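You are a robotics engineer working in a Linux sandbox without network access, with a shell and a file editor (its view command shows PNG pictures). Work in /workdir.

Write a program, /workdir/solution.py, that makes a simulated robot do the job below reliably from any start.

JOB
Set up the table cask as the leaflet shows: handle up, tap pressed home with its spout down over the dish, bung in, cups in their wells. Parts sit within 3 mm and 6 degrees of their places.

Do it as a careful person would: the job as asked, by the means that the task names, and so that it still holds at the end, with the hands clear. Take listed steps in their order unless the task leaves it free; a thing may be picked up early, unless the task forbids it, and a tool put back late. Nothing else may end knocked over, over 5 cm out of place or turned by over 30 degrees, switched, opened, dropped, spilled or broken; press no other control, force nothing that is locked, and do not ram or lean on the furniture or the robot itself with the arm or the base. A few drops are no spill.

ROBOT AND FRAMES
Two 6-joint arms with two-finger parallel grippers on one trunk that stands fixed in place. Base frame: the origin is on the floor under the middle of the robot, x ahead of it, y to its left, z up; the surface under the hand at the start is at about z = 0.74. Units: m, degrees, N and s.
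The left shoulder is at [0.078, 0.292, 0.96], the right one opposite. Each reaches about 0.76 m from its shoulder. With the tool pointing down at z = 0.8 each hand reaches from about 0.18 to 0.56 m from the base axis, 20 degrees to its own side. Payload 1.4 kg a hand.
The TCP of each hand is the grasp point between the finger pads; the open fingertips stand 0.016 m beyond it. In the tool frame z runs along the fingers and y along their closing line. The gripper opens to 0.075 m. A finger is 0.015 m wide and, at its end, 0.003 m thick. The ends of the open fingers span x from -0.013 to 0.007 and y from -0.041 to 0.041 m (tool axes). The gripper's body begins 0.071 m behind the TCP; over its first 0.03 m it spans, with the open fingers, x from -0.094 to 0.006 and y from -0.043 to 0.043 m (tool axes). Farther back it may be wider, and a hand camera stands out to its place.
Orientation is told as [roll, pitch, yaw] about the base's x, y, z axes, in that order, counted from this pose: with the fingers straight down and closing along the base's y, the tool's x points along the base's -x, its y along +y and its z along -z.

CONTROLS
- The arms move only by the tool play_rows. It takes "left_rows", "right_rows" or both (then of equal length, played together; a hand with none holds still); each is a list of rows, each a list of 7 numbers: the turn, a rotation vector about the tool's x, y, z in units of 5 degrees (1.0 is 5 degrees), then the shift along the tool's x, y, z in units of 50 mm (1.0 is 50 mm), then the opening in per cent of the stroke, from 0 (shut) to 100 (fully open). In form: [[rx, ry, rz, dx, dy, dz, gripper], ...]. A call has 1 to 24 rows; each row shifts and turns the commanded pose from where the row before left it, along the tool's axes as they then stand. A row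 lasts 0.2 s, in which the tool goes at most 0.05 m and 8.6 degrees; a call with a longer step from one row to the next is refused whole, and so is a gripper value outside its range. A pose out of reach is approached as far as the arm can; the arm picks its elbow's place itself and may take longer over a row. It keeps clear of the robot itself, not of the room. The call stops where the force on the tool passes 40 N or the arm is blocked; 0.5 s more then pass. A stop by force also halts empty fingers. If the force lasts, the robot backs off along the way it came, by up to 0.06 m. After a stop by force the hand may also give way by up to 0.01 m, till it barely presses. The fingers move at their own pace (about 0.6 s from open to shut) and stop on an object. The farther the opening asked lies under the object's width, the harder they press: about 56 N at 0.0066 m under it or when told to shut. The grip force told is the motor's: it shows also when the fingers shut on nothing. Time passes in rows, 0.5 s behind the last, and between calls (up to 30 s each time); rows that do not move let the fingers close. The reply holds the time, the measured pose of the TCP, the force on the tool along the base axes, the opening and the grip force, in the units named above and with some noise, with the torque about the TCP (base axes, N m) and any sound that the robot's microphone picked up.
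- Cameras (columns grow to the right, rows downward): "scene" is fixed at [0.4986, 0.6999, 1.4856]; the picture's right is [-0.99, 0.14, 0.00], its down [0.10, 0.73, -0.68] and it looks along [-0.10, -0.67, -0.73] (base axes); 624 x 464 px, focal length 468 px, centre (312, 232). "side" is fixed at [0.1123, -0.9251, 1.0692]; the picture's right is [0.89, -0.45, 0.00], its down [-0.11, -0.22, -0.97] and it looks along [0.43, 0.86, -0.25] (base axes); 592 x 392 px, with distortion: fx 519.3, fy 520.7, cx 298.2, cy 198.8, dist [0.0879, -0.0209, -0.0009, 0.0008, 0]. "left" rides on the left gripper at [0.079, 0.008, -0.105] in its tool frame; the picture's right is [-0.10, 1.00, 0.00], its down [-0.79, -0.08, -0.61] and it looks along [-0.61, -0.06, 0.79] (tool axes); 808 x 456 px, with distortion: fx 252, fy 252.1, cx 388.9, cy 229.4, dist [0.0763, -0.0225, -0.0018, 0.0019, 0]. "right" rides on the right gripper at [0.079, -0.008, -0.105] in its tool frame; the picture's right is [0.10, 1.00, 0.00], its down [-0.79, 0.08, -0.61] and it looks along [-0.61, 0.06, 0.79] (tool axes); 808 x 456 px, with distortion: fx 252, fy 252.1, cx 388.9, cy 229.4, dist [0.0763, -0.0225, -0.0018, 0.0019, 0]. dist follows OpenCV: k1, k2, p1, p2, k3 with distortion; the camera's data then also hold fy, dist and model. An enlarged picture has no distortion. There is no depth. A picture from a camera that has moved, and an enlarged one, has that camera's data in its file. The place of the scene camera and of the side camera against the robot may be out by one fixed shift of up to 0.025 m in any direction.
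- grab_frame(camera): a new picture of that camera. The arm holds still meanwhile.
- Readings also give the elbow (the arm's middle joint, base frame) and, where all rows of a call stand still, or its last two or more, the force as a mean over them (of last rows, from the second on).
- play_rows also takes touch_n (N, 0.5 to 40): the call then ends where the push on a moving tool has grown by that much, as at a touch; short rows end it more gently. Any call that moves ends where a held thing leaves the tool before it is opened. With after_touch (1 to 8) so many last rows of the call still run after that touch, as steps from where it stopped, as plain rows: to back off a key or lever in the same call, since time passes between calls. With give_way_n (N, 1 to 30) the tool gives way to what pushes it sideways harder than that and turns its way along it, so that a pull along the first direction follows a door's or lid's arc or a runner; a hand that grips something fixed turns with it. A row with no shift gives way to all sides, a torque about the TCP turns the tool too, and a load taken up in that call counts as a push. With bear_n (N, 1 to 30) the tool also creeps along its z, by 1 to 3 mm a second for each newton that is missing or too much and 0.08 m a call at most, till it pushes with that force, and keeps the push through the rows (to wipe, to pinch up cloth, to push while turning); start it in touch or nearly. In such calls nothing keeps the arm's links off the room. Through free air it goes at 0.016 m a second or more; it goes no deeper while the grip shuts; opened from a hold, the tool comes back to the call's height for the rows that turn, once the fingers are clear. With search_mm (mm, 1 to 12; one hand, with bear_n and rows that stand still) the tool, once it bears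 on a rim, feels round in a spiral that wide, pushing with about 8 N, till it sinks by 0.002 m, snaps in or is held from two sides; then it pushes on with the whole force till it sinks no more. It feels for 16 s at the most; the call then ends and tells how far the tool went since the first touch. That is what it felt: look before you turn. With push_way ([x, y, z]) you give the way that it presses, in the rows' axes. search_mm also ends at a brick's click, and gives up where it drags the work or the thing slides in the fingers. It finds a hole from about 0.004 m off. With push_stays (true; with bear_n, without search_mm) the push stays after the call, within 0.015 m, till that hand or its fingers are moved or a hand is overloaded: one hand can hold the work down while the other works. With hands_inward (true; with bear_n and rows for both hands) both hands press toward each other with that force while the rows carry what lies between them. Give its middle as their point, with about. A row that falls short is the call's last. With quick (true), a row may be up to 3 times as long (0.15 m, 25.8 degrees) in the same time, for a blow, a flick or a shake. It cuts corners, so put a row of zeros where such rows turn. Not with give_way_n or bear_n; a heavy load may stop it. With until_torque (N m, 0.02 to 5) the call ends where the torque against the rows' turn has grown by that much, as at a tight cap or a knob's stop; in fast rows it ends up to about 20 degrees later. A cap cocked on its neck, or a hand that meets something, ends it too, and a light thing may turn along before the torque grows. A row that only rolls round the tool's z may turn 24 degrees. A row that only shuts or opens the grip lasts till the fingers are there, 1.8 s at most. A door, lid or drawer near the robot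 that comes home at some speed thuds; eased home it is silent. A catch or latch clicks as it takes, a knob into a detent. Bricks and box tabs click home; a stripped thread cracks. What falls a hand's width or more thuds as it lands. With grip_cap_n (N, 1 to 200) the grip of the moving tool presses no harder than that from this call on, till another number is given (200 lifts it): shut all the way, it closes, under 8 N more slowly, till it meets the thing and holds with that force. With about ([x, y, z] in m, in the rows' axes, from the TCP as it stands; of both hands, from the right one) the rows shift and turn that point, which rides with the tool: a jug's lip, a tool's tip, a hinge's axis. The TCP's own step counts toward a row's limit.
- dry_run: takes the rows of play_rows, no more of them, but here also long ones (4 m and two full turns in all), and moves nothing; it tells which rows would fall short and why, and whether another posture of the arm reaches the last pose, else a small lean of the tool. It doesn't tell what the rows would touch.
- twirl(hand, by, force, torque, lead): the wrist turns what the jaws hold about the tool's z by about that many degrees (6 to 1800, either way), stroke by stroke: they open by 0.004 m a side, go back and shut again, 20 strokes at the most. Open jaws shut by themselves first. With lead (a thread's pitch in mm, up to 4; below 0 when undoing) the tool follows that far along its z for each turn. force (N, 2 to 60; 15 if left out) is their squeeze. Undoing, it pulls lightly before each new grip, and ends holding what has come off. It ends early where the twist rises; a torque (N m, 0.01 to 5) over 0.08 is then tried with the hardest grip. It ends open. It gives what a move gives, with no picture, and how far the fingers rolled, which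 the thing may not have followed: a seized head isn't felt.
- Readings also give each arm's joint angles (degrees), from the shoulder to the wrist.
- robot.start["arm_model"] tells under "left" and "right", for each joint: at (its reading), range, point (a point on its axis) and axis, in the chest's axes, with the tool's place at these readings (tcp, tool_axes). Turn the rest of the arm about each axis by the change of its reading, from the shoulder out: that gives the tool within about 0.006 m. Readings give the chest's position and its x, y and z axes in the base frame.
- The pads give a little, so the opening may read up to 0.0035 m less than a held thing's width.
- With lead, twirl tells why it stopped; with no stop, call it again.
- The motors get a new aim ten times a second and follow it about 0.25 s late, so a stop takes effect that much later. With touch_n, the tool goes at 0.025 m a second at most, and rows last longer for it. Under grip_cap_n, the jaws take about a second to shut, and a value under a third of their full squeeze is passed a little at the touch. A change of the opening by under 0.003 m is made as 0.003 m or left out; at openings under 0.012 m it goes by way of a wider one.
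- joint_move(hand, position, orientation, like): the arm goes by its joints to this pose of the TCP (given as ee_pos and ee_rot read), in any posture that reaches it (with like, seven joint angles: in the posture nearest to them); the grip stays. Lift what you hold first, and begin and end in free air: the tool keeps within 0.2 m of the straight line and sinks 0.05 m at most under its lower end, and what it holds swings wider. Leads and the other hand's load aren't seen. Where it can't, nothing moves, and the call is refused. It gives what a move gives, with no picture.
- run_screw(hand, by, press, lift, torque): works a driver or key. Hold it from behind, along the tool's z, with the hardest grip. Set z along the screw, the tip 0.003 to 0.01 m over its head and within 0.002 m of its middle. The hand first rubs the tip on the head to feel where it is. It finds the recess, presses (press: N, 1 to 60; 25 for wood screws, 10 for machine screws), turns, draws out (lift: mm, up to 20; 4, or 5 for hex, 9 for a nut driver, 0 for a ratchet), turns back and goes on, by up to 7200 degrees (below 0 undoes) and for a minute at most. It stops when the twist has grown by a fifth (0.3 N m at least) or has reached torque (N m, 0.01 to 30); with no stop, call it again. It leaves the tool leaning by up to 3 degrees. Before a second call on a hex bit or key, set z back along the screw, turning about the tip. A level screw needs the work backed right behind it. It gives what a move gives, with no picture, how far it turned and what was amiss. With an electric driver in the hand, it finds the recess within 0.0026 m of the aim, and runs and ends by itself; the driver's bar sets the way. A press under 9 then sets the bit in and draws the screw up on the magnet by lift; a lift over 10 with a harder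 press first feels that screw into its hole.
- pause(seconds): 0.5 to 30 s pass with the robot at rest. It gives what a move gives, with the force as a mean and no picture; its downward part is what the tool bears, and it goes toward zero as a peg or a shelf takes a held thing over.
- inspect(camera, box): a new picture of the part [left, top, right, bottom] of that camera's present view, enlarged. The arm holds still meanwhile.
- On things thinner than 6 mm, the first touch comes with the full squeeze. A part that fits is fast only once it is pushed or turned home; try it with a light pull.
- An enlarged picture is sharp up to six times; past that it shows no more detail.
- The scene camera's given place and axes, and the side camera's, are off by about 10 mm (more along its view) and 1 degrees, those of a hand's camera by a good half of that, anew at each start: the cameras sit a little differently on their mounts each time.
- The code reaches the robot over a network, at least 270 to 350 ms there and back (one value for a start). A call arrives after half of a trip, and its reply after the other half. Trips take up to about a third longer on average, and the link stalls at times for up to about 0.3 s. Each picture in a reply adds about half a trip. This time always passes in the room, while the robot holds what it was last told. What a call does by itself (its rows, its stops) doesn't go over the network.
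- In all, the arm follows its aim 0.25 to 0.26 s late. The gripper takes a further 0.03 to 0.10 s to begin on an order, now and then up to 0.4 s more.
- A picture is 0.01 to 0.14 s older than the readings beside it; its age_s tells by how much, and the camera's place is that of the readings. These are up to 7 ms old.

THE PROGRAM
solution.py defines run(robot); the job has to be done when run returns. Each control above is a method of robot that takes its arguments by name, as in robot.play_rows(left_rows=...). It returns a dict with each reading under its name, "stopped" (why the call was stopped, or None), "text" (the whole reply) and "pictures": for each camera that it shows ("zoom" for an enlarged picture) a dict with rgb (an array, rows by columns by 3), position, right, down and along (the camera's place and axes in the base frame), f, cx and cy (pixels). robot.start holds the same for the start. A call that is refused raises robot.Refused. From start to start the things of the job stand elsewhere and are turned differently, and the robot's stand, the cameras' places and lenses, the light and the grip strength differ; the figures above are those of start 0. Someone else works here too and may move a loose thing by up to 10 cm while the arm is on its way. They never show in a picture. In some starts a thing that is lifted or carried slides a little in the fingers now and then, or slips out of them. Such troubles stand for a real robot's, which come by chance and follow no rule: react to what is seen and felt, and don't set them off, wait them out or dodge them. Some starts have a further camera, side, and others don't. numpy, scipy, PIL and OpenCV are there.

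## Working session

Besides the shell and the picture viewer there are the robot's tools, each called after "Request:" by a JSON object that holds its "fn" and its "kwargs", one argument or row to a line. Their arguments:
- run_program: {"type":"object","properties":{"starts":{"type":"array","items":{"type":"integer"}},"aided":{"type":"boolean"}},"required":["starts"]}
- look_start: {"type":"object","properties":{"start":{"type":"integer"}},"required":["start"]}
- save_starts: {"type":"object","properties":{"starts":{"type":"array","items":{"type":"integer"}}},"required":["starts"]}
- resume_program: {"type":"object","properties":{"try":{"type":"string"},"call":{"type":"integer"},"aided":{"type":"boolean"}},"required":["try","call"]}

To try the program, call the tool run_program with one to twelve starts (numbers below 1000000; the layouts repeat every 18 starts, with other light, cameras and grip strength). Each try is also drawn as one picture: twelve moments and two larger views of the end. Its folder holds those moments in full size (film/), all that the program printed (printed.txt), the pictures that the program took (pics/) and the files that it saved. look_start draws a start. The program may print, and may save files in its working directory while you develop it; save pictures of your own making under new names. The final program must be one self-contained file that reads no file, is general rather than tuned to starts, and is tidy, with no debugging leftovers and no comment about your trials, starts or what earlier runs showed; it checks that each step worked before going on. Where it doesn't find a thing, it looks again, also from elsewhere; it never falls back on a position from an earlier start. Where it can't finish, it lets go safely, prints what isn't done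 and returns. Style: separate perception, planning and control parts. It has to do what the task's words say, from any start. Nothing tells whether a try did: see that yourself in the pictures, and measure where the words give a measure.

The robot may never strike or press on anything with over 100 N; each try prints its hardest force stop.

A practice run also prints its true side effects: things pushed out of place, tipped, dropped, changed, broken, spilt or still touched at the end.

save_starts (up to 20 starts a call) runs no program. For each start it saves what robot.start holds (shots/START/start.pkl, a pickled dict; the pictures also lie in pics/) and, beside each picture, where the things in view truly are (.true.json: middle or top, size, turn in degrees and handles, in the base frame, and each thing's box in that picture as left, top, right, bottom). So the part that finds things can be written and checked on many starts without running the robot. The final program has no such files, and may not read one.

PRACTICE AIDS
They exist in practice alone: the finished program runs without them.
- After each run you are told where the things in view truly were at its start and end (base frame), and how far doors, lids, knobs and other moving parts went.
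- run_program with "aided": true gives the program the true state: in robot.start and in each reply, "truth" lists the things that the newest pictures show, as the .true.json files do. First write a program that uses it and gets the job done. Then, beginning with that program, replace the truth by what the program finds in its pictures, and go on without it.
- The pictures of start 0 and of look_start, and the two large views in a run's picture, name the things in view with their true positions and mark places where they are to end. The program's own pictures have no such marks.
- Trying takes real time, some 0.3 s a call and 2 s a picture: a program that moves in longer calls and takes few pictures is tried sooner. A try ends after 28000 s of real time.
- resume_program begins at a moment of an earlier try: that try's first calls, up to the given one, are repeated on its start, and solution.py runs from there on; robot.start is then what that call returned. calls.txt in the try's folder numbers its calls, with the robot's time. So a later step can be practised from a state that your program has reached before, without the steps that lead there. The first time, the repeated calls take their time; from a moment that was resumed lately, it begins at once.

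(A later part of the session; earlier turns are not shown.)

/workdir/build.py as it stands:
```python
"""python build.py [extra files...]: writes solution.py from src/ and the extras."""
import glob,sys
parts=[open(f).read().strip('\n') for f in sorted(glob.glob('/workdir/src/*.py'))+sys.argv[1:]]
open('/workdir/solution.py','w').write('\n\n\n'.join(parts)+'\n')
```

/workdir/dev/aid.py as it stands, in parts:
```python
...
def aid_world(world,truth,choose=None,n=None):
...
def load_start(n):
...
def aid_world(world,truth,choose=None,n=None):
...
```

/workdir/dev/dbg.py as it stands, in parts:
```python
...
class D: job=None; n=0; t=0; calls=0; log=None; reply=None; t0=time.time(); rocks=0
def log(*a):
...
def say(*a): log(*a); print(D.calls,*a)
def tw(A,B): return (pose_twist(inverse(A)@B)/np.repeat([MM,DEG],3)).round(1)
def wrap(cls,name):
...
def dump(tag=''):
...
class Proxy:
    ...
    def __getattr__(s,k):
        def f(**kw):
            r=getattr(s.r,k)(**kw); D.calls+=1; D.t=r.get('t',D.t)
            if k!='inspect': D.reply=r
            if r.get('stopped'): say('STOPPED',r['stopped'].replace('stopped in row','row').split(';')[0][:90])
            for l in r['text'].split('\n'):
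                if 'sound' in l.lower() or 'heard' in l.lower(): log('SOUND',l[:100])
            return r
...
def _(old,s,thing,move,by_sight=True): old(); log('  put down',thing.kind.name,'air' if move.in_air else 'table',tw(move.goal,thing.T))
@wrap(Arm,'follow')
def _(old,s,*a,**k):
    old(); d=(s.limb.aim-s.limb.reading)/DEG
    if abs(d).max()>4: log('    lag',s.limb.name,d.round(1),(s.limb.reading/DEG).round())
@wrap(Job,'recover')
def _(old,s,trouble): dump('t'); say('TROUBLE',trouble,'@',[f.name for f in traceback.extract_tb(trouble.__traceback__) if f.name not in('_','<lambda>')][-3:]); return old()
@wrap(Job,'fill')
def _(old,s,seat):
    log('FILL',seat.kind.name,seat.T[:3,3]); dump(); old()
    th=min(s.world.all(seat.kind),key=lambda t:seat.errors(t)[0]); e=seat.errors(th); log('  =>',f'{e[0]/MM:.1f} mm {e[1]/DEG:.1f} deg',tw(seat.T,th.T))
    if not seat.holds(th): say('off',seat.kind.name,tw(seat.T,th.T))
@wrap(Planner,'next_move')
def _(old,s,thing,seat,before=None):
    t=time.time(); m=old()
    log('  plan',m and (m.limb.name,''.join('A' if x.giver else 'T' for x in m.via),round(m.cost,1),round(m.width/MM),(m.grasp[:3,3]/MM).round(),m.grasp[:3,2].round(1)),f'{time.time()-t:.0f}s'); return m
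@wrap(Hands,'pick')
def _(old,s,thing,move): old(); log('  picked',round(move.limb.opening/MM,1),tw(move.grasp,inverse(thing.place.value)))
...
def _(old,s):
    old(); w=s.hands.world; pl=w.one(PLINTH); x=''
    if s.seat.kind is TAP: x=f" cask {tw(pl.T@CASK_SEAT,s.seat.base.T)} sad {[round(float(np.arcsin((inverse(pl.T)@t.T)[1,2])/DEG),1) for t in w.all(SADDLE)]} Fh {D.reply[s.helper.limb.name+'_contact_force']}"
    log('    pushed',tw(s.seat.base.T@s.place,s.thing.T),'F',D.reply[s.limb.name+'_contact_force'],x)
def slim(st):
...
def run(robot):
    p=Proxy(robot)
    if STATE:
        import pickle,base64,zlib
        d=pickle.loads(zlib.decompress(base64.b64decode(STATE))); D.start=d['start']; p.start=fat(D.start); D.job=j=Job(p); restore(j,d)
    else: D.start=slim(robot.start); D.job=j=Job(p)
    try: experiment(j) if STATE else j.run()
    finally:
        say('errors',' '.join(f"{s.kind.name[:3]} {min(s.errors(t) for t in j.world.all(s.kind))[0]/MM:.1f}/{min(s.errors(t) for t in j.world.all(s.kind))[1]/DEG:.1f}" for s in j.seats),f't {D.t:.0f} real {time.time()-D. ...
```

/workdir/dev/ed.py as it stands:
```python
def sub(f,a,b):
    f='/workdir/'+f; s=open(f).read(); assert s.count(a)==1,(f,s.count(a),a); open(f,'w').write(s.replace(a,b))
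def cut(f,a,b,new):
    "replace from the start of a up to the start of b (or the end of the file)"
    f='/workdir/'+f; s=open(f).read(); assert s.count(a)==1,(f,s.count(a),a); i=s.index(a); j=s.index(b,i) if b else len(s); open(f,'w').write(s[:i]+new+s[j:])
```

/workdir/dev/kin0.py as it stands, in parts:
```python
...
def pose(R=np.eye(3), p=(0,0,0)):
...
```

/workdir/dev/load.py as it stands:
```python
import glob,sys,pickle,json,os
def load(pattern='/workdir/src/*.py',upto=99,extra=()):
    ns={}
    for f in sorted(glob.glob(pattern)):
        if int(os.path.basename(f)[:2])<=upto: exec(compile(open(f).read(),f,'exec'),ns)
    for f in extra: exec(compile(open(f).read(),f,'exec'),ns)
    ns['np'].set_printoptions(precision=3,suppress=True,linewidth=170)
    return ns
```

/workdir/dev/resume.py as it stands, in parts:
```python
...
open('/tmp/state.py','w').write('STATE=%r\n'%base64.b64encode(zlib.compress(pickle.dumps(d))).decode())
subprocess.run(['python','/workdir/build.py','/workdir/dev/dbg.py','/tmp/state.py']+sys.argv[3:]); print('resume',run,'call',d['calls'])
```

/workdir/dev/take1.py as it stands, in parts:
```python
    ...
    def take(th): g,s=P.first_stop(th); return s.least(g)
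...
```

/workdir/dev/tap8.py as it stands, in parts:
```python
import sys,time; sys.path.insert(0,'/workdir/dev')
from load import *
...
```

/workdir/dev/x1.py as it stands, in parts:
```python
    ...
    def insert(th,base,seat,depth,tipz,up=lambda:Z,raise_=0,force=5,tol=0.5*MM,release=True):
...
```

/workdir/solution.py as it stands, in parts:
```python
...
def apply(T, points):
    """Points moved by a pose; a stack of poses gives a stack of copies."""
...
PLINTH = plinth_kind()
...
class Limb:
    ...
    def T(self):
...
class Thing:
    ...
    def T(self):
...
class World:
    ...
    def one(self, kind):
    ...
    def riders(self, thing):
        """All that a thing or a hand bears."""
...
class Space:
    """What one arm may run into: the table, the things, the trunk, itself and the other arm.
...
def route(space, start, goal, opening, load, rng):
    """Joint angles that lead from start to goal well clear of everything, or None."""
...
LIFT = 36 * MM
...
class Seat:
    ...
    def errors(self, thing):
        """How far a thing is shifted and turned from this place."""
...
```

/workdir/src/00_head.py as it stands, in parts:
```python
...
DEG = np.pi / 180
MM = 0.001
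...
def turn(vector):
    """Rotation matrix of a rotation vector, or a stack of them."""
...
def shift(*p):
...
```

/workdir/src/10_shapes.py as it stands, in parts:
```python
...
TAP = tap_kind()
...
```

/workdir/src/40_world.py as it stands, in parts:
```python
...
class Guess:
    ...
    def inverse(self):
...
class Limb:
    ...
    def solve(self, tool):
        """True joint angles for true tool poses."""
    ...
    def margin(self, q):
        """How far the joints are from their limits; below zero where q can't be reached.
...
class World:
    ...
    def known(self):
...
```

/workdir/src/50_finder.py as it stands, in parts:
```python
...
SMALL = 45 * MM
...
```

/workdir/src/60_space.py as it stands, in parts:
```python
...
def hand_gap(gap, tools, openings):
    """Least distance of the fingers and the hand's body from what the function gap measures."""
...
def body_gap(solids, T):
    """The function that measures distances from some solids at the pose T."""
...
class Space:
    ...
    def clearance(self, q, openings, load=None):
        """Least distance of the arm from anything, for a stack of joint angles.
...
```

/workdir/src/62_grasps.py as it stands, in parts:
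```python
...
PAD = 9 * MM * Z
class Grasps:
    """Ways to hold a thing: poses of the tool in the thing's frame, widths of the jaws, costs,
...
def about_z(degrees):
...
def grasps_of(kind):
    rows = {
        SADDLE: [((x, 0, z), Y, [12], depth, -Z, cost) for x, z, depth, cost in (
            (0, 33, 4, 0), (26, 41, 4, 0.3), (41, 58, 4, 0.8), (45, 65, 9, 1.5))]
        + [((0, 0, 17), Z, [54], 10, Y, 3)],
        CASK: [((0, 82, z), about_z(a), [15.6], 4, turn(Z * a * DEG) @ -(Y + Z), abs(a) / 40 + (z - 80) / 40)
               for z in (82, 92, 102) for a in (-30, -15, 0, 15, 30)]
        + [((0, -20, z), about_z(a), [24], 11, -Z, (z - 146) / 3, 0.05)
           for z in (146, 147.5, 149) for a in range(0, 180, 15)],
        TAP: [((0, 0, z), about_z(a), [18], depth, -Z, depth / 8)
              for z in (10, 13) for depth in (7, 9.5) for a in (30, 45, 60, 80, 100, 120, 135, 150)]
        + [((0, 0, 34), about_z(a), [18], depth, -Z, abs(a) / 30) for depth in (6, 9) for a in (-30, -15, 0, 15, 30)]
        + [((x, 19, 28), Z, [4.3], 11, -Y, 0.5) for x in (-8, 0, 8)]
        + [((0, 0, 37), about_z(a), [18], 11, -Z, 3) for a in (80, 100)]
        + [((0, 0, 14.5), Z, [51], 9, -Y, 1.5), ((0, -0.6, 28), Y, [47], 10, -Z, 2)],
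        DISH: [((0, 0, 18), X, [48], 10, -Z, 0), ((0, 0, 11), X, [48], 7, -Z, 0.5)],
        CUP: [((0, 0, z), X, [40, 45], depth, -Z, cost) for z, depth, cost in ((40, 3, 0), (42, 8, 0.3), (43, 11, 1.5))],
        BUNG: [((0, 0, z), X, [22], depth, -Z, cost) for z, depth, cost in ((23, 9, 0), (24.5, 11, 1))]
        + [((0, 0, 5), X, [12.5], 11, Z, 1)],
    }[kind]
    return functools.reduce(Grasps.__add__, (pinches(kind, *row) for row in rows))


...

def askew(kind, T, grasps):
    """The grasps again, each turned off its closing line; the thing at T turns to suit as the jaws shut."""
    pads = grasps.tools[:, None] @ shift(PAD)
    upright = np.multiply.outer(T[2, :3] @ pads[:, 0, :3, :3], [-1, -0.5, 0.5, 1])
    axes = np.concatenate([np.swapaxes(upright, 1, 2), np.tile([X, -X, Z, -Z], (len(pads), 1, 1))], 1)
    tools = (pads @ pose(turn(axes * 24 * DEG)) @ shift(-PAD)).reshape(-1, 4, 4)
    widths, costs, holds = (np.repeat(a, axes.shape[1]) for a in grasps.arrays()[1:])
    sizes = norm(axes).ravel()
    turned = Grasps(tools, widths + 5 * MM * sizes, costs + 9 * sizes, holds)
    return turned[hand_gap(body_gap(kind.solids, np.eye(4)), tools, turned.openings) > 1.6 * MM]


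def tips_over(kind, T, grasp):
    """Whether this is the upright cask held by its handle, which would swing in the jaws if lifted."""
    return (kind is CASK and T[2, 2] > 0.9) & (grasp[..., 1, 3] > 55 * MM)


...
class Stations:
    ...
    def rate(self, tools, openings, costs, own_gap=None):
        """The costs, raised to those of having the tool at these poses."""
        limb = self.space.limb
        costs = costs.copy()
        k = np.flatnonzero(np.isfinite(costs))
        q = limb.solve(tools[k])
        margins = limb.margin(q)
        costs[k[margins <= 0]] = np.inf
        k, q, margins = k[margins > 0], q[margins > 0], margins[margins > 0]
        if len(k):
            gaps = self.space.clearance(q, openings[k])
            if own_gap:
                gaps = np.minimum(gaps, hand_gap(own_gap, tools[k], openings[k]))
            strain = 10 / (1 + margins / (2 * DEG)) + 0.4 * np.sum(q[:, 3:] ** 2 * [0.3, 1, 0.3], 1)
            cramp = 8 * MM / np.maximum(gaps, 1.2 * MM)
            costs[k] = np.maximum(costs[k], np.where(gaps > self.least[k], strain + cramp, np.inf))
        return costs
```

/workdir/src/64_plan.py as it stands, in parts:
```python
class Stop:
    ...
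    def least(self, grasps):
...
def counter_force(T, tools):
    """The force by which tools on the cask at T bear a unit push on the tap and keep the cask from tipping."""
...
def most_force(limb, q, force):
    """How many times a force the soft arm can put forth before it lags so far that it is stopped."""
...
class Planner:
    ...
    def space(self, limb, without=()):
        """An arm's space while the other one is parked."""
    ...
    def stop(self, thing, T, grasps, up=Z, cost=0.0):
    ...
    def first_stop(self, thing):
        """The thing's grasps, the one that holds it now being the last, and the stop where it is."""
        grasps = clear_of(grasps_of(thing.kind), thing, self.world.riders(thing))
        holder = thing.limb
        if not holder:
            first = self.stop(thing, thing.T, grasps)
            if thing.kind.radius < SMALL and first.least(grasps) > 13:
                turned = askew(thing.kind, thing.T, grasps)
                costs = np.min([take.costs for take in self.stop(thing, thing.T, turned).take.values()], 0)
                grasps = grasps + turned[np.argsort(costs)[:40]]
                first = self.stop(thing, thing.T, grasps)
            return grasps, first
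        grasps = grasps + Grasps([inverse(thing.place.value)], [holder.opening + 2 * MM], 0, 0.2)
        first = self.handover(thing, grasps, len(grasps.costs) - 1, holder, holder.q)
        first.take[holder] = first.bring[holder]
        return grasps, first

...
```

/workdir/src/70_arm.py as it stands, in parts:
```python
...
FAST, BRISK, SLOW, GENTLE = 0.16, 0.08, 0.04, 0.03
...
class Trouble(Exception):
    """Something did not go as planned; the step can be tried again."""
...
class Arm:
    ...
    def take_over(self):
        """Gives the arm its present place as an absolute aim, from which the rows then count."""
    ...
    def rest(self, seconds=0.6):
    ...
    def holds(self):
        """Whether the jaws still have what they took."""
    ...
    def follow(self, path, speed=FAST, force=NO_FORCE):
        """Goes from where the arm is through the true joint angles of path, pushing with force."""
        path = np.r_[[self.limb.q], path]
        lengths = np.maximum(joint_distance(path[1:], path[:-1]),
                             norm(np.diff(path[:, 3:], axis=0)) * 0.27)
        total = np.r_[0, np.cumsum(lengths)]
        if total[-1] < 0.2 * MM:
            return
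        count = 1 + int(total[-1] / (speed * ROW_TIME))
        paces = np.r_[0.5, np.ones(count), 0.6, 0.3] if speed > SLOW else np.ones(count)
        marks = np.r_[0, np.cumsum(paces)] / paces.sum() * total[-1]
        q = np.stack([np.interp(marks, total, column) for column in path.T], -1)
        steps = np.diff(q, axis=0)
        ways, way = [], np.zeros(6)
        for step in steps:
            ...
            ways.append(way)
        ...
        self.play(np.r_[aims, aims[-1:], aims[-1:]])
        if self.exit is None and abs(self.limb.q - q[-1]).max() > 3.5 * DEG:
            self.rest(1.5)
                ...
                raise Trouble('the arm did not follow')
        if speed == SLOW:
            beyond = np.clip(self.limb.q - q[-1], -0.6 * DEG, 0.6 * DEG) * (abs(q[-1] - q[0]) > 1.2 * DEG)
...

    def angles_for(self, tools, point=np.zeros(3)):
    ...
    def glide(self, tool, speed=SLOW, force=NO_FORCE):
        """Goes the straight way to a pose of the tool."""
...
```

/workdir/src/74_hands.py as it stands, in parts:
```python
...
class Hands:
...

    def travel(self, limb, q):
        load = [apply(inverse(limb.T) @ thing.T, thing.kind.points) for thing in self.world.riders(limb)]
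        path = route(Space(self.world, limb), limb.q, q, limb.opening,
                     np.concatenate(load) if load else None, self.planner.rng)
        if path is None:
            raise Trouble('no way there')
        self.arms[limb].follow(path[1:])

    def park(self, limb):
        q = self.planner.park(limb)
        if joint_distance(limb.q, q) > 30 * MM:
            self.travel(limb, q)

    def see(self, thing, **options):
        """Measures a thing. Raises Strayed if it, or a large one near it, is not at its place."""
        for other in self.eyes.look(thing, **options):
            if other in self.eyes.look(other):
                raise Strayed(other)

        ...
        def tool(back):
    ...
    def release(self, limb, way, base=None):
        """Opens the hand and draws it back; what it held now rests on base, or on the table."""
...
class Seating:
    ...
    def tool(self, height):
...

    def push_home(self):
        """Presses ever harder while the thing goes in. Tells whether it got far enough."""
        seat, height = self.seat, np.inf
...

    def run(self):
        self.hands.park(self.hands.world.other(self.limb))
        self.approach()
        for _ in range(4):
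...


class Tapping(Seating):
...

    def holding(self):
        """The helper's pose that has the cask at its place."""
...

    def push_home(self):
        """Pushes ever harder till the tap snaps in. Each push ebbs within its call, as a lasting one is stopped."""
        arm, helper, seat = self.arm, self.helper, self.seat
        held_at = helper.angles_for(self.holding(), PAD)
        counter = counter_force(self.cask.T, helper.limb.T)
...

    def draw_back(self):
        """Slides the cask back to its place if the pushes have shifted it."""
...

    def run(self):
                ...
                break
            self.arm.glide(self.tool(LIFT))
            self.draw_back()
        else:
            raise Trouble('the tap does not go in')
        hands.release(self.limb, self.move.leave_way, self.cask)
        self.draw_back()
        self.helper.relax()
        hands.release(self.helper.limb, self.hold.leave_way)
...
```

```bash
cd /workdir; export OMP_NUM_THREADS=1; cat > /tmp/e5.py <<'EOF'
import sys; sys.path.insert(0,'/workdir/dev')
from ed import *
sub('src/62_grasps.py','''        + [((0, 0, 14.5), Z, [51], 9, -Y, 1.5), ((0, -0.6, 28), Y, [47], 10, -Z, 2)],''','''        + [((0, -0.6, 28), about_z(a), [47, 49], 11, -Z, 3) for a in (80, 90, 100)]
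        + [((0, 0, 14.5), Z, [51], 9, -Y, 1.5)],''')
EOF
python /tmp/e5.py; python dev/tap8.py 8 | tail -20|head -15; cat /tmp/pa.txt
```

```text
left 2022 reach 131 clear 0 best [-17.229  -6.275  -3.5  ] stations 0
     [ 8.  1. 36.] [-0.2  1.   0. ] dir [ 0.7  -0.03 -0.71] w 47 margin 5.1 cost inf [-29.  74.  47.  18. -18. -20.]
     [ 8. -1. 36.] [0. 1. 0.] dir [ 0.71  0.09 -0.7 ] w 47 margin 1.2 cost inf [-31.  82.  31.  29. -26. -16.]
     [ 6.  1. 37.] [-0.2  1.   0. ] dir [ 0.8  -0.04 -0.59] w 47 margin 12.2 cost inf [-30.  69.  64.  -3. -21. -18.]
     [ 6. -1. 37.] [0. 1. 0.] dir [ 0.81  0.07 -0.59] w 47 margin 8.7 cost inf [-32.  72.  57.   4. -29. -12.]
right 2022 reach 141 clear 0 best [-9.703 -7.033 -6.275] stations 0
     [ 8. -1. 36.] [0. 1. 0.] dir [ 0.71  0.09 -0.7 ] w 47 margin 2.0 cost inf [31. 80. 35. 22. 17. 32.]
     [ 9. -2. 35.] [0.2 1.  0. ] dir [ 0.59  0.25 -0.77] w 47 margin 0.0 cost inf [28. 87. 20. 34.  3. 36.]
     [ 8. -2. 36.] [0.2 1.  0. ] dir [ 0.71  0.21 -0.67] w 47 margin 6.5 cost inf [29. 74. 51.  9.  9. 36.]
     [ 6.  1. 37.] [-0.2  1.   0. ] dir [ 0.8  -0.04 -0.59] w 47 margin 3.7 cost inf [35. 79. 42. 13. 29. 25.]
left 11287 reach 869 clear 1 best [-2.767 -2.064  2.386] stations 1
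     [ 8.  2. 35.] [-0.1  0.9 -0.3] dir [ 0.63 -0.19 -0.75] w 52 margin 4.4 cost 6.5 [-27.  75.  45.  20.  -6.  -5.]
     [ 8.  3. 34.] [-0.3  0.9 -0.2] dir [ 0.52 -0.3  -0.8 ] w 52 margin 0.4 cost inf [-24.  84.  24.  36.   4. -12.]
     [ 7.  3. 35.] [-0.3  0.9 -0.3] dir [ 0.63 -0.32 -0.71] w 52 margin 8.0 cost inf [-24.  71.  55.  10.   2.  -9.]
     [ 7.  3. 35.] [-0.2  0.9 -0.4] dir [ 0.63 -0.31 -0.71] w 52 margin 7.9 cost inf [-25.  71.  55.  11.   1.   1.]
```

```bash
cd /workdir; export OMP_NUM_THREADS=1; cat > /tmp/e6.py <<'EOF'
import sys; sys.path.insert(0,'/workdir/dev')
from ed import *
cut('src/62_grasps.py','def askew(kind, T, grasps):','def tips_over','''def askew(space, thing, grasps, rng, count=60000):
    """The grasps, turned a little at random, that best fit into an arm's space.

    The thing turns to suit as the jaws shut.
    """
    kind, grasps = thing.kind, grasps[rng.integers(len(grasps.costs), size=count)]
    square = thing.T @ kind.same[rng.integers(len(kind.same), size=count)] @ grasps.tools @ shift(PAD)
    leans = turn(rng.uniform(-25, 25, (count, 3)) * rng.uniform(0.2, 1, (count, 3)) * DEG)
    tools = shift(rng.uniform(0, 1.5 * MM, (count, 1)) * Z) @ square @ pose(leans) @ shift(-PAD)
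    off = np.arccos(leans[:, 1, 1]) / (24 * DEG)
    turned = Grasps(inverse(thing.T) @ tools, grasps.widths + 5 * MM * off, grasps.costs + 1 + 8 * off, grasps.holds)
    q = space.limb.solve(tools)
    margins = space.limb.margin(q)
    k = np.flatnonzero((margins > 0) & (tools[:, 2, 2] < -0.2))
    gaps = np.minimum(space.clearance(q[k], turned.openings[k]),
                      hand_gap(body_gap(kind.solids, thing.T), tools[k], turned.openings[k]))
    k, gaps = k[gaps > 1.6 * MM], gaps[gaps > 1.6 * MM]
    return turned[k[np.argsort(turned.costs[k] + effort(q[k], margins[k], gaps))[:30]]]


def effort(q, margins, gaps):
    """The cost of working at joint angles so near to their limits and to other things."""
    return (10 / (1 + margins / (2 * DEG)) + 0.4 * np.sum(q[:, 3:] ** 2 * [0.3, 1, 0.3], 1)
            + 8 * MM / np.maximum(gaps, 1.2 * MM))


''')
sub('src/62_grasps.py','''            strain = 10 / (1 + margins / (2 * DEG)) + 0.4 * np.sum(q[:, 3:] ** 2 * [0.3, 1, 0.3], 1)
            cramp = 8 * MM / np.maximum(gaps, 1.2 * MM)
            costs[k] = np.maximum(costs[k], np.where(gaps > self.least[k], strain + cramp, np.inf))
''','''            costs[k] = np.maximum(costs[k], np.where(gaps > self.least[k], effort(q, margins, gaps), np.inf))
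''')
cut('src/64_plan.py','                turned = askew(','                first = self.stop(thing, thing.T, grasps)\n            return grasps, first','''                grasps = sum((askew(self.space(limb, [thing]), thing, grasps, self.rng)
                              for limb in self.world.limbs), grasps)
''')
EOF
python /tmp/e6.py; cat > dev/tap8.py <<'EOF'
import sys,time; sys.path.insert(0,'/workdir/dev')
from load import *
globals().update(load(upto=69,extra=['/workdir/dev/aid.py']))
for n in map(int,sys.argv[1:]):
  st,tr=load_start(n); w=World(st); aid_world(w,tr,lambda th,G,t:pickle.load(open(f'/workdir/shots/{n}/tap.pkl','rb')) if th.kind is TAP else G[0],n); P=Planner(w)
  for th in w.known():
    if th.kind.radius<SMALL:
        t=time.time(); G,S=P.first_stop(th); n0=len(grasps_of(th.kind).costs)
        if len(G.costs)>n0 or S.least(G)>9:
            l=min(w.limbs,key=lambda l:(S.take[l].costs+G.costs).min()); c=S.take[l].costs+G.costs; k=c.argmin()
            print(n,th.kind.name,th.middle,f'{time.time()-t:.0f}s',l.name,f'cost {c[k]:.1f} n {np.isfinite(c).sum()} askew {k>=n0} w {G.widths[k]/MM:.0f}',(G.tools[k,:3,3]/MM).round(),G.tools[k,:3,1].round(2),S.take[l].tools[k,:3,2].round(2),flush=True)
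EOF
python dev/tap8.py 8 1 4 7 3 2; cat /tmp/pa.txt
```

```text
8 tap [0.663 0.023 0.749] 2s left cost 13.9 n 10 askew True w 9 [15. 28. 30.] [ 0.36  0.07 -0.93] [ 0.23 -0.73 -0.65]
== 9 | plinth [1 0 0 0 0 0 0 0 0 0] 22s | saddle [0 100] tow [-13.  13.] -18 l c6 w12 crowd 0 -> [0 0] 78s
```

```bash
cd /workdir; cat /tmp/pa.txt; pgrep -af plantest; python dev/resume.py 020_start0 w0331
```

```text
== 9 | plinth [1 0 0 0 0 0 0 0 0 0] 22s | saddle [0 100] tow [-13.  13.] -18 l c6 w12 crowd 0 -> [0 0] 78s
     sad:l8(1s) sad:l6(1s) dis:l5(1s) cas:rT26(12s) tap:rAA40(28s) bun:l5(1s) cup:r4(2s) cup:l4(2s) cup:r3(2s) cup:r5(2s)
3088 timeout 900 python dev/plantest.py full 9 10 11 17
resume 020_start0 call 331
```

Request:
{"fn": "resume_program", "kwargs": {
  "try": "020_start0",
  "call": 331,
  "aided": true
}}

```text
start 0: the program ran to its end; ended at 1900 s after 509 calls; force stops 0; side effects: none; picture: runs/024_start0/film.png
truly, at the start (base frame, m): cask plinth middle [0.5, -0.04, 0.752], turned -90.0 degrees; cask saddle middle [0.578, 0.169, 0.789], turned -83.0 degrees; cask saddle middle [0.637, 0.176, 0.789], turned -83.0 degrees; table cask middle [0.612, -0.276, 0.816], turned -94.0 degrees; wooden bung middle [0.541, 0.124, 0.754], turned -147.0 degrees; drip dish middle [0.556, 0.39, 0.751], turned -104.0 degrees; tasting cup middle [0.327, 0.01, 0.763], turned -10.0 degrees; tasting cup middle [0.373, -0.283, 0.763], turned -23.0 degrees; tasting cup middle [0.472, -0.268, 0.763], turned 157.0 degrees; tasting cup middle [0.532, -0.481, 0.763], turned 13.0 degrees; brass tap middle [0.333, 0.154, 0.749], turned 134.0 degrees; tap block middle [0.474, 0.193, 0.75], turned -105.0 degrees; saddle rack middle [0.608, 0.173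, 0.748], turned -83.0 degrees
truly, at the end (base frame, m): cask plinth middle [0.5, -0.04, 0.752], turned -90.0 degrees; cask saddle middle [0.577, -0.04, 0.796], turned -90.0 degrees; cask saddle middle [0.493, -0.04, 0.796], turned -90.0 degrees; table cask middle [0.528, -0.04, 0.883], turned -90.0 degrees; wooden bung middle [0.572, -0.041, 0.93], turned 42.0 degrees; drip dish middle [0.427, -0.039, 0.764], turned -159.0 degrees; tasting cup middle [0.549, 0.059, 0.776], turned -27.0 degrees; tasting cup middle [0.46, -0.138, 0.776], turned 50.0 degrees; tasting cup middle [0.551, -0.138, 0.776], turned -140.0 degrees; tasting cup middle [0.46, 0.058, 0.776], turned 26.0 degrees; brass tap middle [0.437, -0.04, 0.844], turned -90.0 degrees
398 TROUBLE the arm did not follow @ ['approach', 'travel', 'follow']
577 TROUBLE the bung is not where it was @ ['fill', 'pick', 'grasp']
The cask is set up.
840 errors sad 0.6/0.3 sad 0.4/0.4 dis 1.3/0.1 cas 1.2/0.5 tap 0.3/0.2 bun 0.6/0.4 cup 0.7/0.2 cup 0.7/0.0 cup 0.3/0.2 cup 0.7/0.1 t 1900 real 1446
```

```bash
cd /workdir; pkill -f plantest; cat /tmp/pa.txt; cat > dev/lg.sh <<'EOF'
#!/bin/bash
# lg.sh RUN [from-pattern] : condensed log
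grep -v "mark 0" /workdir/runs/$1/log.txt | sed 's/np.float64//g; s/array//g; s/; the commanded pose is now the measured one//; s/  */ /g' | awk -v p="${2:-.}" '$0~p{f=1} f' | cut -c1-${W:-190}
EOF
chmod +x dev/lg.sh; dev/lg.sh 024_start0 | head -75
```

```text
== 9 | plinth [1 0 0 0 0 0 0 0 0 0] 22s | saddle [0 100] tow [-13.  13.] -18 l c6 w12 crowd 0 -> [0 0] 78s
     sad:l8(1s) sad:l6(1s) dis:l5(1s) cas:rT26(12s) tap:rAA40(28s) bun:l5(1s) cup:r4(2s) cup:l4(2s) cup:r3(2s) cup:r5(2s)
== 10 | plinth [0 0 0 0 0 0 100 1 0 0] tow [-38.   0.] -18 l c6 w14 crowd 0 -> [0 0 0 0 0 0 2 2 0 0] 143s | saddle [0 100] tow [0. 0.] 18 l c5 w12 crowd 0 -> [0 0] 29s
     sad:l4(1s) sad:l5(1s) dis:l4(1s) cas:lT30(30s) tap:lAA35(25s) bun:l5(1s) cup:r8(2s) cup:l8(2s) cup:r4(2s) cup:r4(2s)
== 11 | plinth [0 0 0 0 0 0 100 0 0 0] tow [0. 0.] -12 l c5 w14 crowd 0 -> [0 0 0 0 0 0 1 0 0 0] 218s | saddle [0 100] tow [-0.  0.] -18 l c5 w12 crowd 0 -> [0 0] 37s
     sad:l4(1s) sad:l5(0s) dis:l6(0s) cas:rT51(39s) tap:lTA31(42s) bun:l4(1s) cup:r8(1s) cup:l6(2s) cup:r4(2s) cup:r4(2s)
 331 0 FILL tap [ 0.462 -0.035 0.844]
 331 0 plan ('right', 'A', (32.5), 47, ([ 8., 1., 20.]), ([-0.7, -0.1, 0.7])) 11s
 349 812 track tap main 0.89 ['scene', 'side', 'right'] [ 1.3 -4.7 -1.6 3.7 1. 0.1]
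 349 812 picked 47.1 [-2.8 -0.2 0.3 2.3 0.1 2.6]
 349 812 plan ('right', 'A', (22.9), 49, ([ 9., 1., 22.]), ([-0.7, -0.1, 0.7])) 2s
 354 823 put down tap air [ 0. 1.6 -0.3 -0.2 -0. 0.4]
 354 823 plan ('left', '', (14.8), 18, ([ 0., -1., 40.]), ([-0. , -0.2, -1. ])) 2s
 374 874 picked 16.8 [ 3.8 -0.2 -1.6 -0.2 0. -1.8]
 374 874 plan ('left', '', (13.0), 19, ([ 0., -5., 42.]), ([-0. , -0.2, -1. ])) 2s
 398 946 TROUBLE the arm did not follow @ ['approach', 'travel', 'follow']
 406 957 FILL tap [ 0.461 -0.035 0.844]
 406 957 plan ('left', '', (12.9), 19, ([ 0., -5., 43.]), ([-0. , -0.2, -1. ])) 1s
 437 1025 line_up J1 3 rocks 0.49 seen 0.30
 443 1037 pushed [-0.2 0.3 1.5 -0. 0.4 0.7] F [0.6, -0.7, -1.2] cask [-0.5 -0.7 -0.1 -0.2 0.1 -0. ] sad [-0.1, 0.1] Fh [3.5, -0.1, 3.2]
 447 1045 pushed [-0.2 0.2 1.3 -0.3 0.5 -0. ] F [-1.3, 0.4, -0.6] cask [-0.3 -0.3 -0.8 0.1 0.1 -0. ] sad [0.1, 0.1] Fh [2.1, 0.7, 3.3]
 451 1053 pushed [-0.1 0.1 1.3 -0.4 0.5 -0.6] F [-1.2, -0.2, 1.1] cask [-0.2 0.1 -1.8 0.4 -0.1 -0.1] sad [0.2, 0.1] Fh [2.3, 1.0, 3.7]
 455 1061 pushed [-0.1 0.2 1.3 -0.2 0.3 -0.4] F [-0.7, 0.1, -0.4] cask [ 0. 0.5 -2.5 0.6 -0.1 -0.1] sad [0.3, 0.1] Fh [6.0, 1.8, 3.9]
 459 1068 pushed [-0.2 0.4 1.3 -0.1 0.3 -0.3] F [-1.7, -0.5, 0.3] cask [ 0.2 0.6 -3.3 0.7 -0.2 -0.1] sad [0.3, 0.1] Fh [-0.5, 0.9, 3.0]
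 463 1076 pushed [-0.1 0.4 1.3 -0.3 0.3 -0.4] F [-2.5, -0.1, 0.8] cask [ 0.2 0.9 -4.2 0.9 -0.3 -0.1] sad [1.8, 0.1] Fh [8.4, 0.3, 5.5]
 467 1084 pushed [-0.3 0.2 1.3 -0.6 0.7 0. ] F [-0.7, -0.9, 0.5] cask [ 0.9 1.4 -6.3 1.2 -0.6 -0.2] sad [2.1, 0.1] Fh [2.3, -0.2, 3.6]
 471 1092 pushed [-0.4 -0.2 1.3 -0.9 0.2 -0.1] F [0.5, -2.7, -0.1] cask [ 1.2 2.2 -10.7 1.8 -0.8 -0.2] sad [7.0, 0.1] Fh [-1.5, 2.4, 2.2]
 472 1100 SOUND heard: snap
 475 1100 pushed [ 0. -0.1 0.2 0.2 0. -0. ] F [-1.6, -0.1, -1.1] cask [ 1.7 3.5 -12.2 2.7 -1.1 -0.5] sad [7.4, 0.1] Fh [9.7, 0.4, 5.3]
 482 1114 track cask main 0.94 ['scene', 'side', 'left', 'right'] [-1.5 -3.4 15.7 -3. 1.2 0.5]
 485 1114 track saddle main 0.94 ['scene', 'side', 'left'] [-0. -1. -0.2 14.4 0. 0.1]
 490 1127 track cask main 0.96 ['scene', 'side', 'left', 'right'] [ 0.8 1.4 -6.6 1.2 -0.5 0.1]
 495 1136 track cask main 0.94 ['scene', 'side', 'left', 'right'] [-0.3 -0.8 5.2 -0.9 0.4 0.2]
 511 1147 => 0.3 mm 0.2 deg [ 0.1 -0.1 0.2 0.1 0.2 0. ]
 511 1147 FILL saddle [ 0.501 -0.034 0.764]
 511 1147 plan ('right', '', (3.5), 16, ([ 0., 81., 87.]), ([-0. , -0.5, -0.9])) 2s
 530 1204 picked 15.6 [-0.9 -0.3 -0.2 -0.2 -0.1 1. ]
 537 1204 => 0.6 mm 0.6 deg [ 0.7 0. 0.1 -0. -0.1 -0.6]
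 537 1204 FILL cask [ 0.613 -0.032 0.864]
 537 1204 plan ('right', '', (1.7), 18, ([ 0., 81., 87.]), ([-0. , -0.5, -0.9])) 1s
 538 1214 lag right [-0.4 -3.4 -2.3 -4.9 0.4 0.6] [37. 23. 97. 7. 32. 20.]
 542 1218 lag right [-0.3 0.1 -0.3 -4.7 1.9 0.4] [ 37. 25. 100. 1. 32. 20.]
 552 1255 line_up J2 7 rocks 0.73 seen 0.59
 560 1268 pushed [ 0.5 0. 0.2 0. -0.3 0.2] F [0.3, -0.1, -5.1] 
 565 1276 => 0.4 mm 0.1 deg [ 0.4 -0.2 0. -0. -0.1 -0. ]
 565 1276 FILL bung [ 0.581 -0.033 0.916]
 565 1276 plan ('left', 'A', (16.2), 12, ([-1., -5., -5.]), ([0.1, 0.4, 0.9])) 11s
 577 1320 TROUBLE the bung is not where it was @ ['fill', 'pick', 'grasp']
 585 1326 identify scene bung [0.652 0.174] -> None
 586 1326 identify scene bung [0.561 0.197] -> None
 587 1326 identify scene bung [0.642 0.204] -> None
 589 1326 identify scene bung [0.579 0.145] -> ('bung', ([0.548, 0.13 , 0.754]), -154, ([-0., -0., -1.]))
 589 1326 FILL bung [ 0.582 -0.033 0.916]
 589 1326 plan ('left', 'A', (17.6), 12, ([-2., 3., -5.]), ([ 0.2, -0.3, 1. ])) 12s
 601 1381 picked 10.8 [-1.9 0.2 -2.5 0.1 0.2 0. ]
 601 1381 plan ('left', 'A', (12.8), 13, ([-3., 5., -7.]), ([ 0.2, -0.3, 0.9])) 1s
 606 1394 put down bung air [3. 1.7 1.7 0.2 0. 0.1]
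 606 1394 plan ('right', '', (4.7), 22, ([-4., 7., 26.]), ([ 0.4, -0.8, -0.5])) 1s
 629 1452 picked 20.4 [-2.4 0. 1.7 -0.8 0.2 -0.4]
 629 1452 plan ('right', '', (1.9), 22, ([-3., 5., 28.]), ([ 0.5, -0.8, -0.5])) 1s
 638 1469 line_up J2 1 rocks 0.49 seen 0.39
 644 1481 pushed [-0.1 0.1 -0. 0.6 -1.3 0.3] F [-2.2, -0.1, -0.4] 
 650 1491 pushed [ 0.1 -0.4 -0. 0.4 -0.7 0.1] F [-1.1, -0.3, -1.6] 
 655 1499 => 0.6 mm 0.6 deg [ 0.1 0.7 -0. 0.6 -0.5 150.1]
 655 1499 FILL cup [ 0.56 -0.131 0.753]
 655 1499 plan ('right', '', (4.0), 43, ([-0., -5., 39.]), ([ 0. , 0.8, -0.6])) 1s
 672 1540 picked 41.4 [ 1.2 0.1 -0.3 0.7 -0.1 -0.3]
 672 1540 plan ('right', '', (1.7), 43, ([-0., -5., 38.]), ([ 0. , 0.8, -0.6])) 0s
 681 1566 line_up J2 3 rocks 0.69 seen 0.74
 686 1576 pushed [ 0.8 -0.6 0.7 0.3 -0.3 -0. ] F [-0.1, -0.4, -0.9] 
 690 1583 => 1.0 mm 0.3 deg [ 0.8 0.2 0.5 0.3 0.1 45. ]
 690 1583 FILL cup [0.558 0.066 0.753]
 690 1583 plan ('left', '', (4.0), 43, ([ 5., 0., 40.]), ([-0.7, 0. , -0.7])) 2s
 709 1634 picked 41.1 [-0.7 0.3 -1.7 0.1 2. 0.2]
 709 1634 plan ('left', '', (2.1), 43, ([ 5., -0., 41.]), ([-0.7, 0. , -0.7])) 1s
 720 1669 line_up J2 4 rocks 0.39 seen 1.28
 724 1681 line_up J2 2 rocks 0.56 seen 1.09
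 728 1691 pushed [ 2.2 -0.1 0.6 -0.4 -1.6 -0.1] F [-0.9, 0.4, 0.1] 
 732 1697 => 1.5 mm 0.1 deg [ -1.3 -0.7 0.5 -0.1 0. -150.1]
 732 1697 FILL cup [ 0.47 -0.131 0.753]
 732 1697 plan ('right', '', (3.7), 43, ([ 5., -0., 40.]), ([-0.6, 0. , -0.8])) 1s
```

View /workdir/runs/024_start0/film.png

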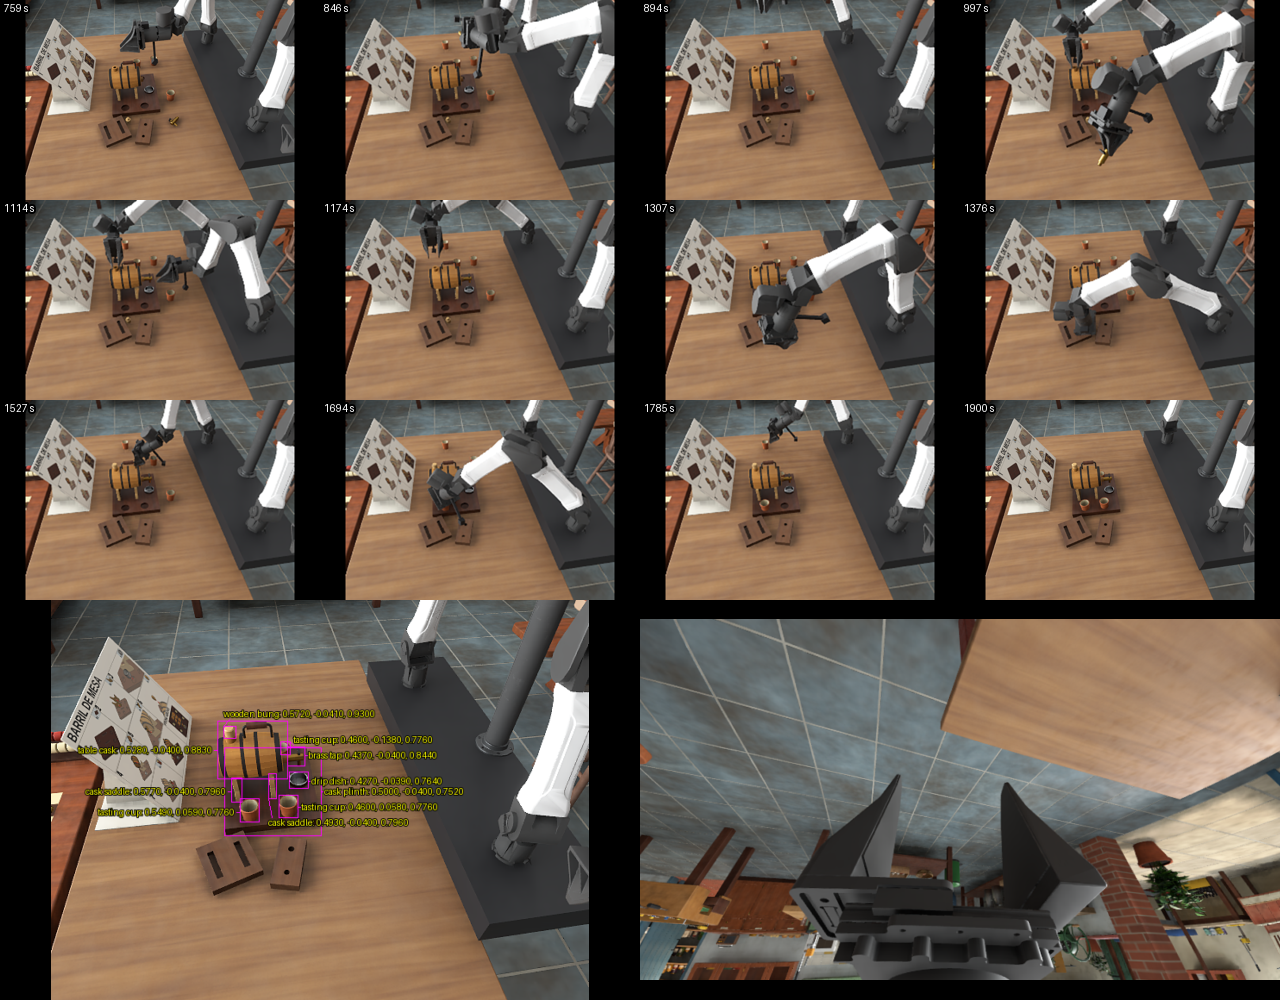

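```bash
cd /workdir; cat > /tmp/e7.py <<'EOF'
import sys; sys.path.insert(0,'/workdir/dev')
from ed import *
cut('src/74_hands.py','    def draw_back(self):','    def run(self):\n        hands = self.hands\n        if self.hold','')
sub('src/74_hands.py','''            self.arm.glide(self.tool(LIFT))
            self.draw_back()
        else:
            raise Trouble('the tap does not go in')
        hands.release(self.limb, self.move.leave_way, self.cask)
        self.draw_back()
''','''            if not self.cradle.holds(self.cask, 3):
                raise Trouble('the cask gives way')
        else:
            raise Trouble('the tap does not go in')
        hands.release(self.limb, self.move.leave_way, self.cask)
''')
cut('src/74_hands.py','    def holding(self):','    def push_home(self):\n        """Pushes ever','')
sub('src/74_hands.py',"held_at = helper.angles_for(self.holding(), PAD)","held_at = helper.limb.q")
cut('src/70_arm.py',"        if self.exit is None and abs(self.limb.q - q[-1])","        if speed == SLOW:",'')
cut('src/74_hands.py','    def travel(self, limb, q):','    def park(','''    def travel(self, limb, q):
        """Goes through free air to the true joint angles q."""
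        arm = self.arms[limb]
        load = [apply(inverse(limb.T) @ thing.T, thing.kind.points) for thing in self.world.riders(limb)]
        for _ in range(3):
            path = route(Space(self.world, limb), limb.q, q, limb.opening,
                         np.concatenate(load) if load else None, self.planner.rng)
            if path is None:
                raise Trouble('no way there')
            arm.follow(path[1:])
            if abs(limb.q - q).max() > 3 * DEG:
                arm.rest(1.5)
            if abs(limb.q - q).max() < 3 * DEG:
                return
            arm.take_over()
        raise Trouble('the arm does not follow')

''')
sub('dev/dbg.py',"""@wrap(Arm,'follow')
def _(old,s,*a,**k):
    old(); d=(s.limb.aim-s.limb.reading)/DEG
    if abs(d).max()>4: log('    lag',s.limb.name,d.round(1),(s.limb.reading/DEG).round())
""","""@wrap(Arm,'follow')
def _(old,s,path,*a,**k):
    q0=s.limb.q; old(); d=(s.limb.q-path[-1])/DEG
    if abs(d).max()>3: log('    lag',s.limb.name,d.round(1),'path',(np.r_[[q0],path[-3:]]/DEG).round().astype(int).tolist(),D.reply['text'].split('\\n')[0][:150])
@wrap(Hands,'grasp')
def _(old,s,thing,move,*a):
    try: old()
    except Strayed: log('    missed? opening',round(move.limb.opening/MM,1),tw(thing.T@move.grasp,move.limb.T)); raise
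@wrap(Eyes,'find_handle')
def _(old,s,cask): T=cask.T; old(); log('  find_handle',tw(T,cask.T))
@wrap(Tapping,'push_home')
def _(old,s):
    l=s.helper.limb; log('    helper',l.name,'most',round(most_force(l,l.q,counter_force(s.cask.T,l.T))),l.T[:3,2].round(1),'pusher',round(most_force(s.limb,s.limb.q,-s.seat.up))); dump('p'); n=D.pushes=0; r=old()
    say('tap',r,'at',s.seat.forces[D.pushes-1],'N drift',round(s.cradle.errors(s.cask)[0]/MM)); return r
""")
sub('dev/dbg.py',"    old(); w=s.hands.world; pl=w.one(PLINTH); x=''","    old(); w=s.hands.world; pl=w.one(PLINTH); x=''; D.pushes=getattr(D,'pushes',0)+1")
sub('dev/dbg.py',""" Fh {D.reply[s.helper.limb.name+'_contact_force']}\"""",'"')
sub('dev/dbg.py',",'F',D.reply[s.limb.name+'_contact_force'],x)",",x)")
sub('dev/dbg.py',"if r.get('stopped'): say('STOPPED',r['stopped'].replace('stopped in row','row').split(';')[0][:90])","if r.get('stopped'): log('STOPPED',k,r['stopped'].replace('stopped in row','row').split(';')[0][:90])")
sub('dev/dbg.py',"dump('t'); say('TROUBLE',trouble,'@',","dump('t'); D.troubles=getattr(D,'troubles',0)+1; log('TROUBLE',trouble,'@',")
sub('dev/dbg.py',"if not seat.holds(th): say('off'","if not seat.holds(th): log('off'")
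sub('dev/dbg.py',"f't {D.t:.0f} real","f'troubles {getattr(D,\"troubles\",0)} t {D.t:.0f} real")
EOF
python /tmp/e7.py; sed -n '/^class Tapping/,$p' src/74_hands.py | tail -32; python build.py dev/dbg.py; python -m pyflakes solution.py 2>&1 | head
```

```text
            try:
                arm.play(arm.aims(q, 0, -self.RAMP * force * seat.up, self.tip) + self.SHAKES, helper,
                         helper.aims(held_at, 0, self.RAMP * min(force - 2.5, most) * counter - 3 * Z, PAD))
            except Blocked:
                most *= 0.9
            self.look_after_push()
            if arm.snapped or self.cradle.errors(self.cask)[0] > 22 * MM or force > 10 and self.height > 5 * MM:
                return arm.snapped
        return self.height < 0.6 * MM

    def run(self):
        hands = self.hands
        if self.hold is None:
            raise Stumped('no way to hold the cask')
        hands.park(self.limb)
        hands.grasp(self.cask, self.hold)
        self.cask.loosen(1, 1)
        hands.see(self.cask)
        self.approach()
        for _ in range(3):
            self.enter()
            if self.push_home():
                break
            if not self.cradle.holds(self.cask, 3):
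                raise Trouble('the cask gives way')
        else:
            raise Trouble('the tap does not go in')
        hands.release(self.limb, self.move.leave_way, self.cask)
        self.helper.relax()
        hands.release(self.helper.limb, self.hold.leave_way)
        hands.check_cradle()
        hands.see(self.thing)
python3.13: No module named pyflakes
```

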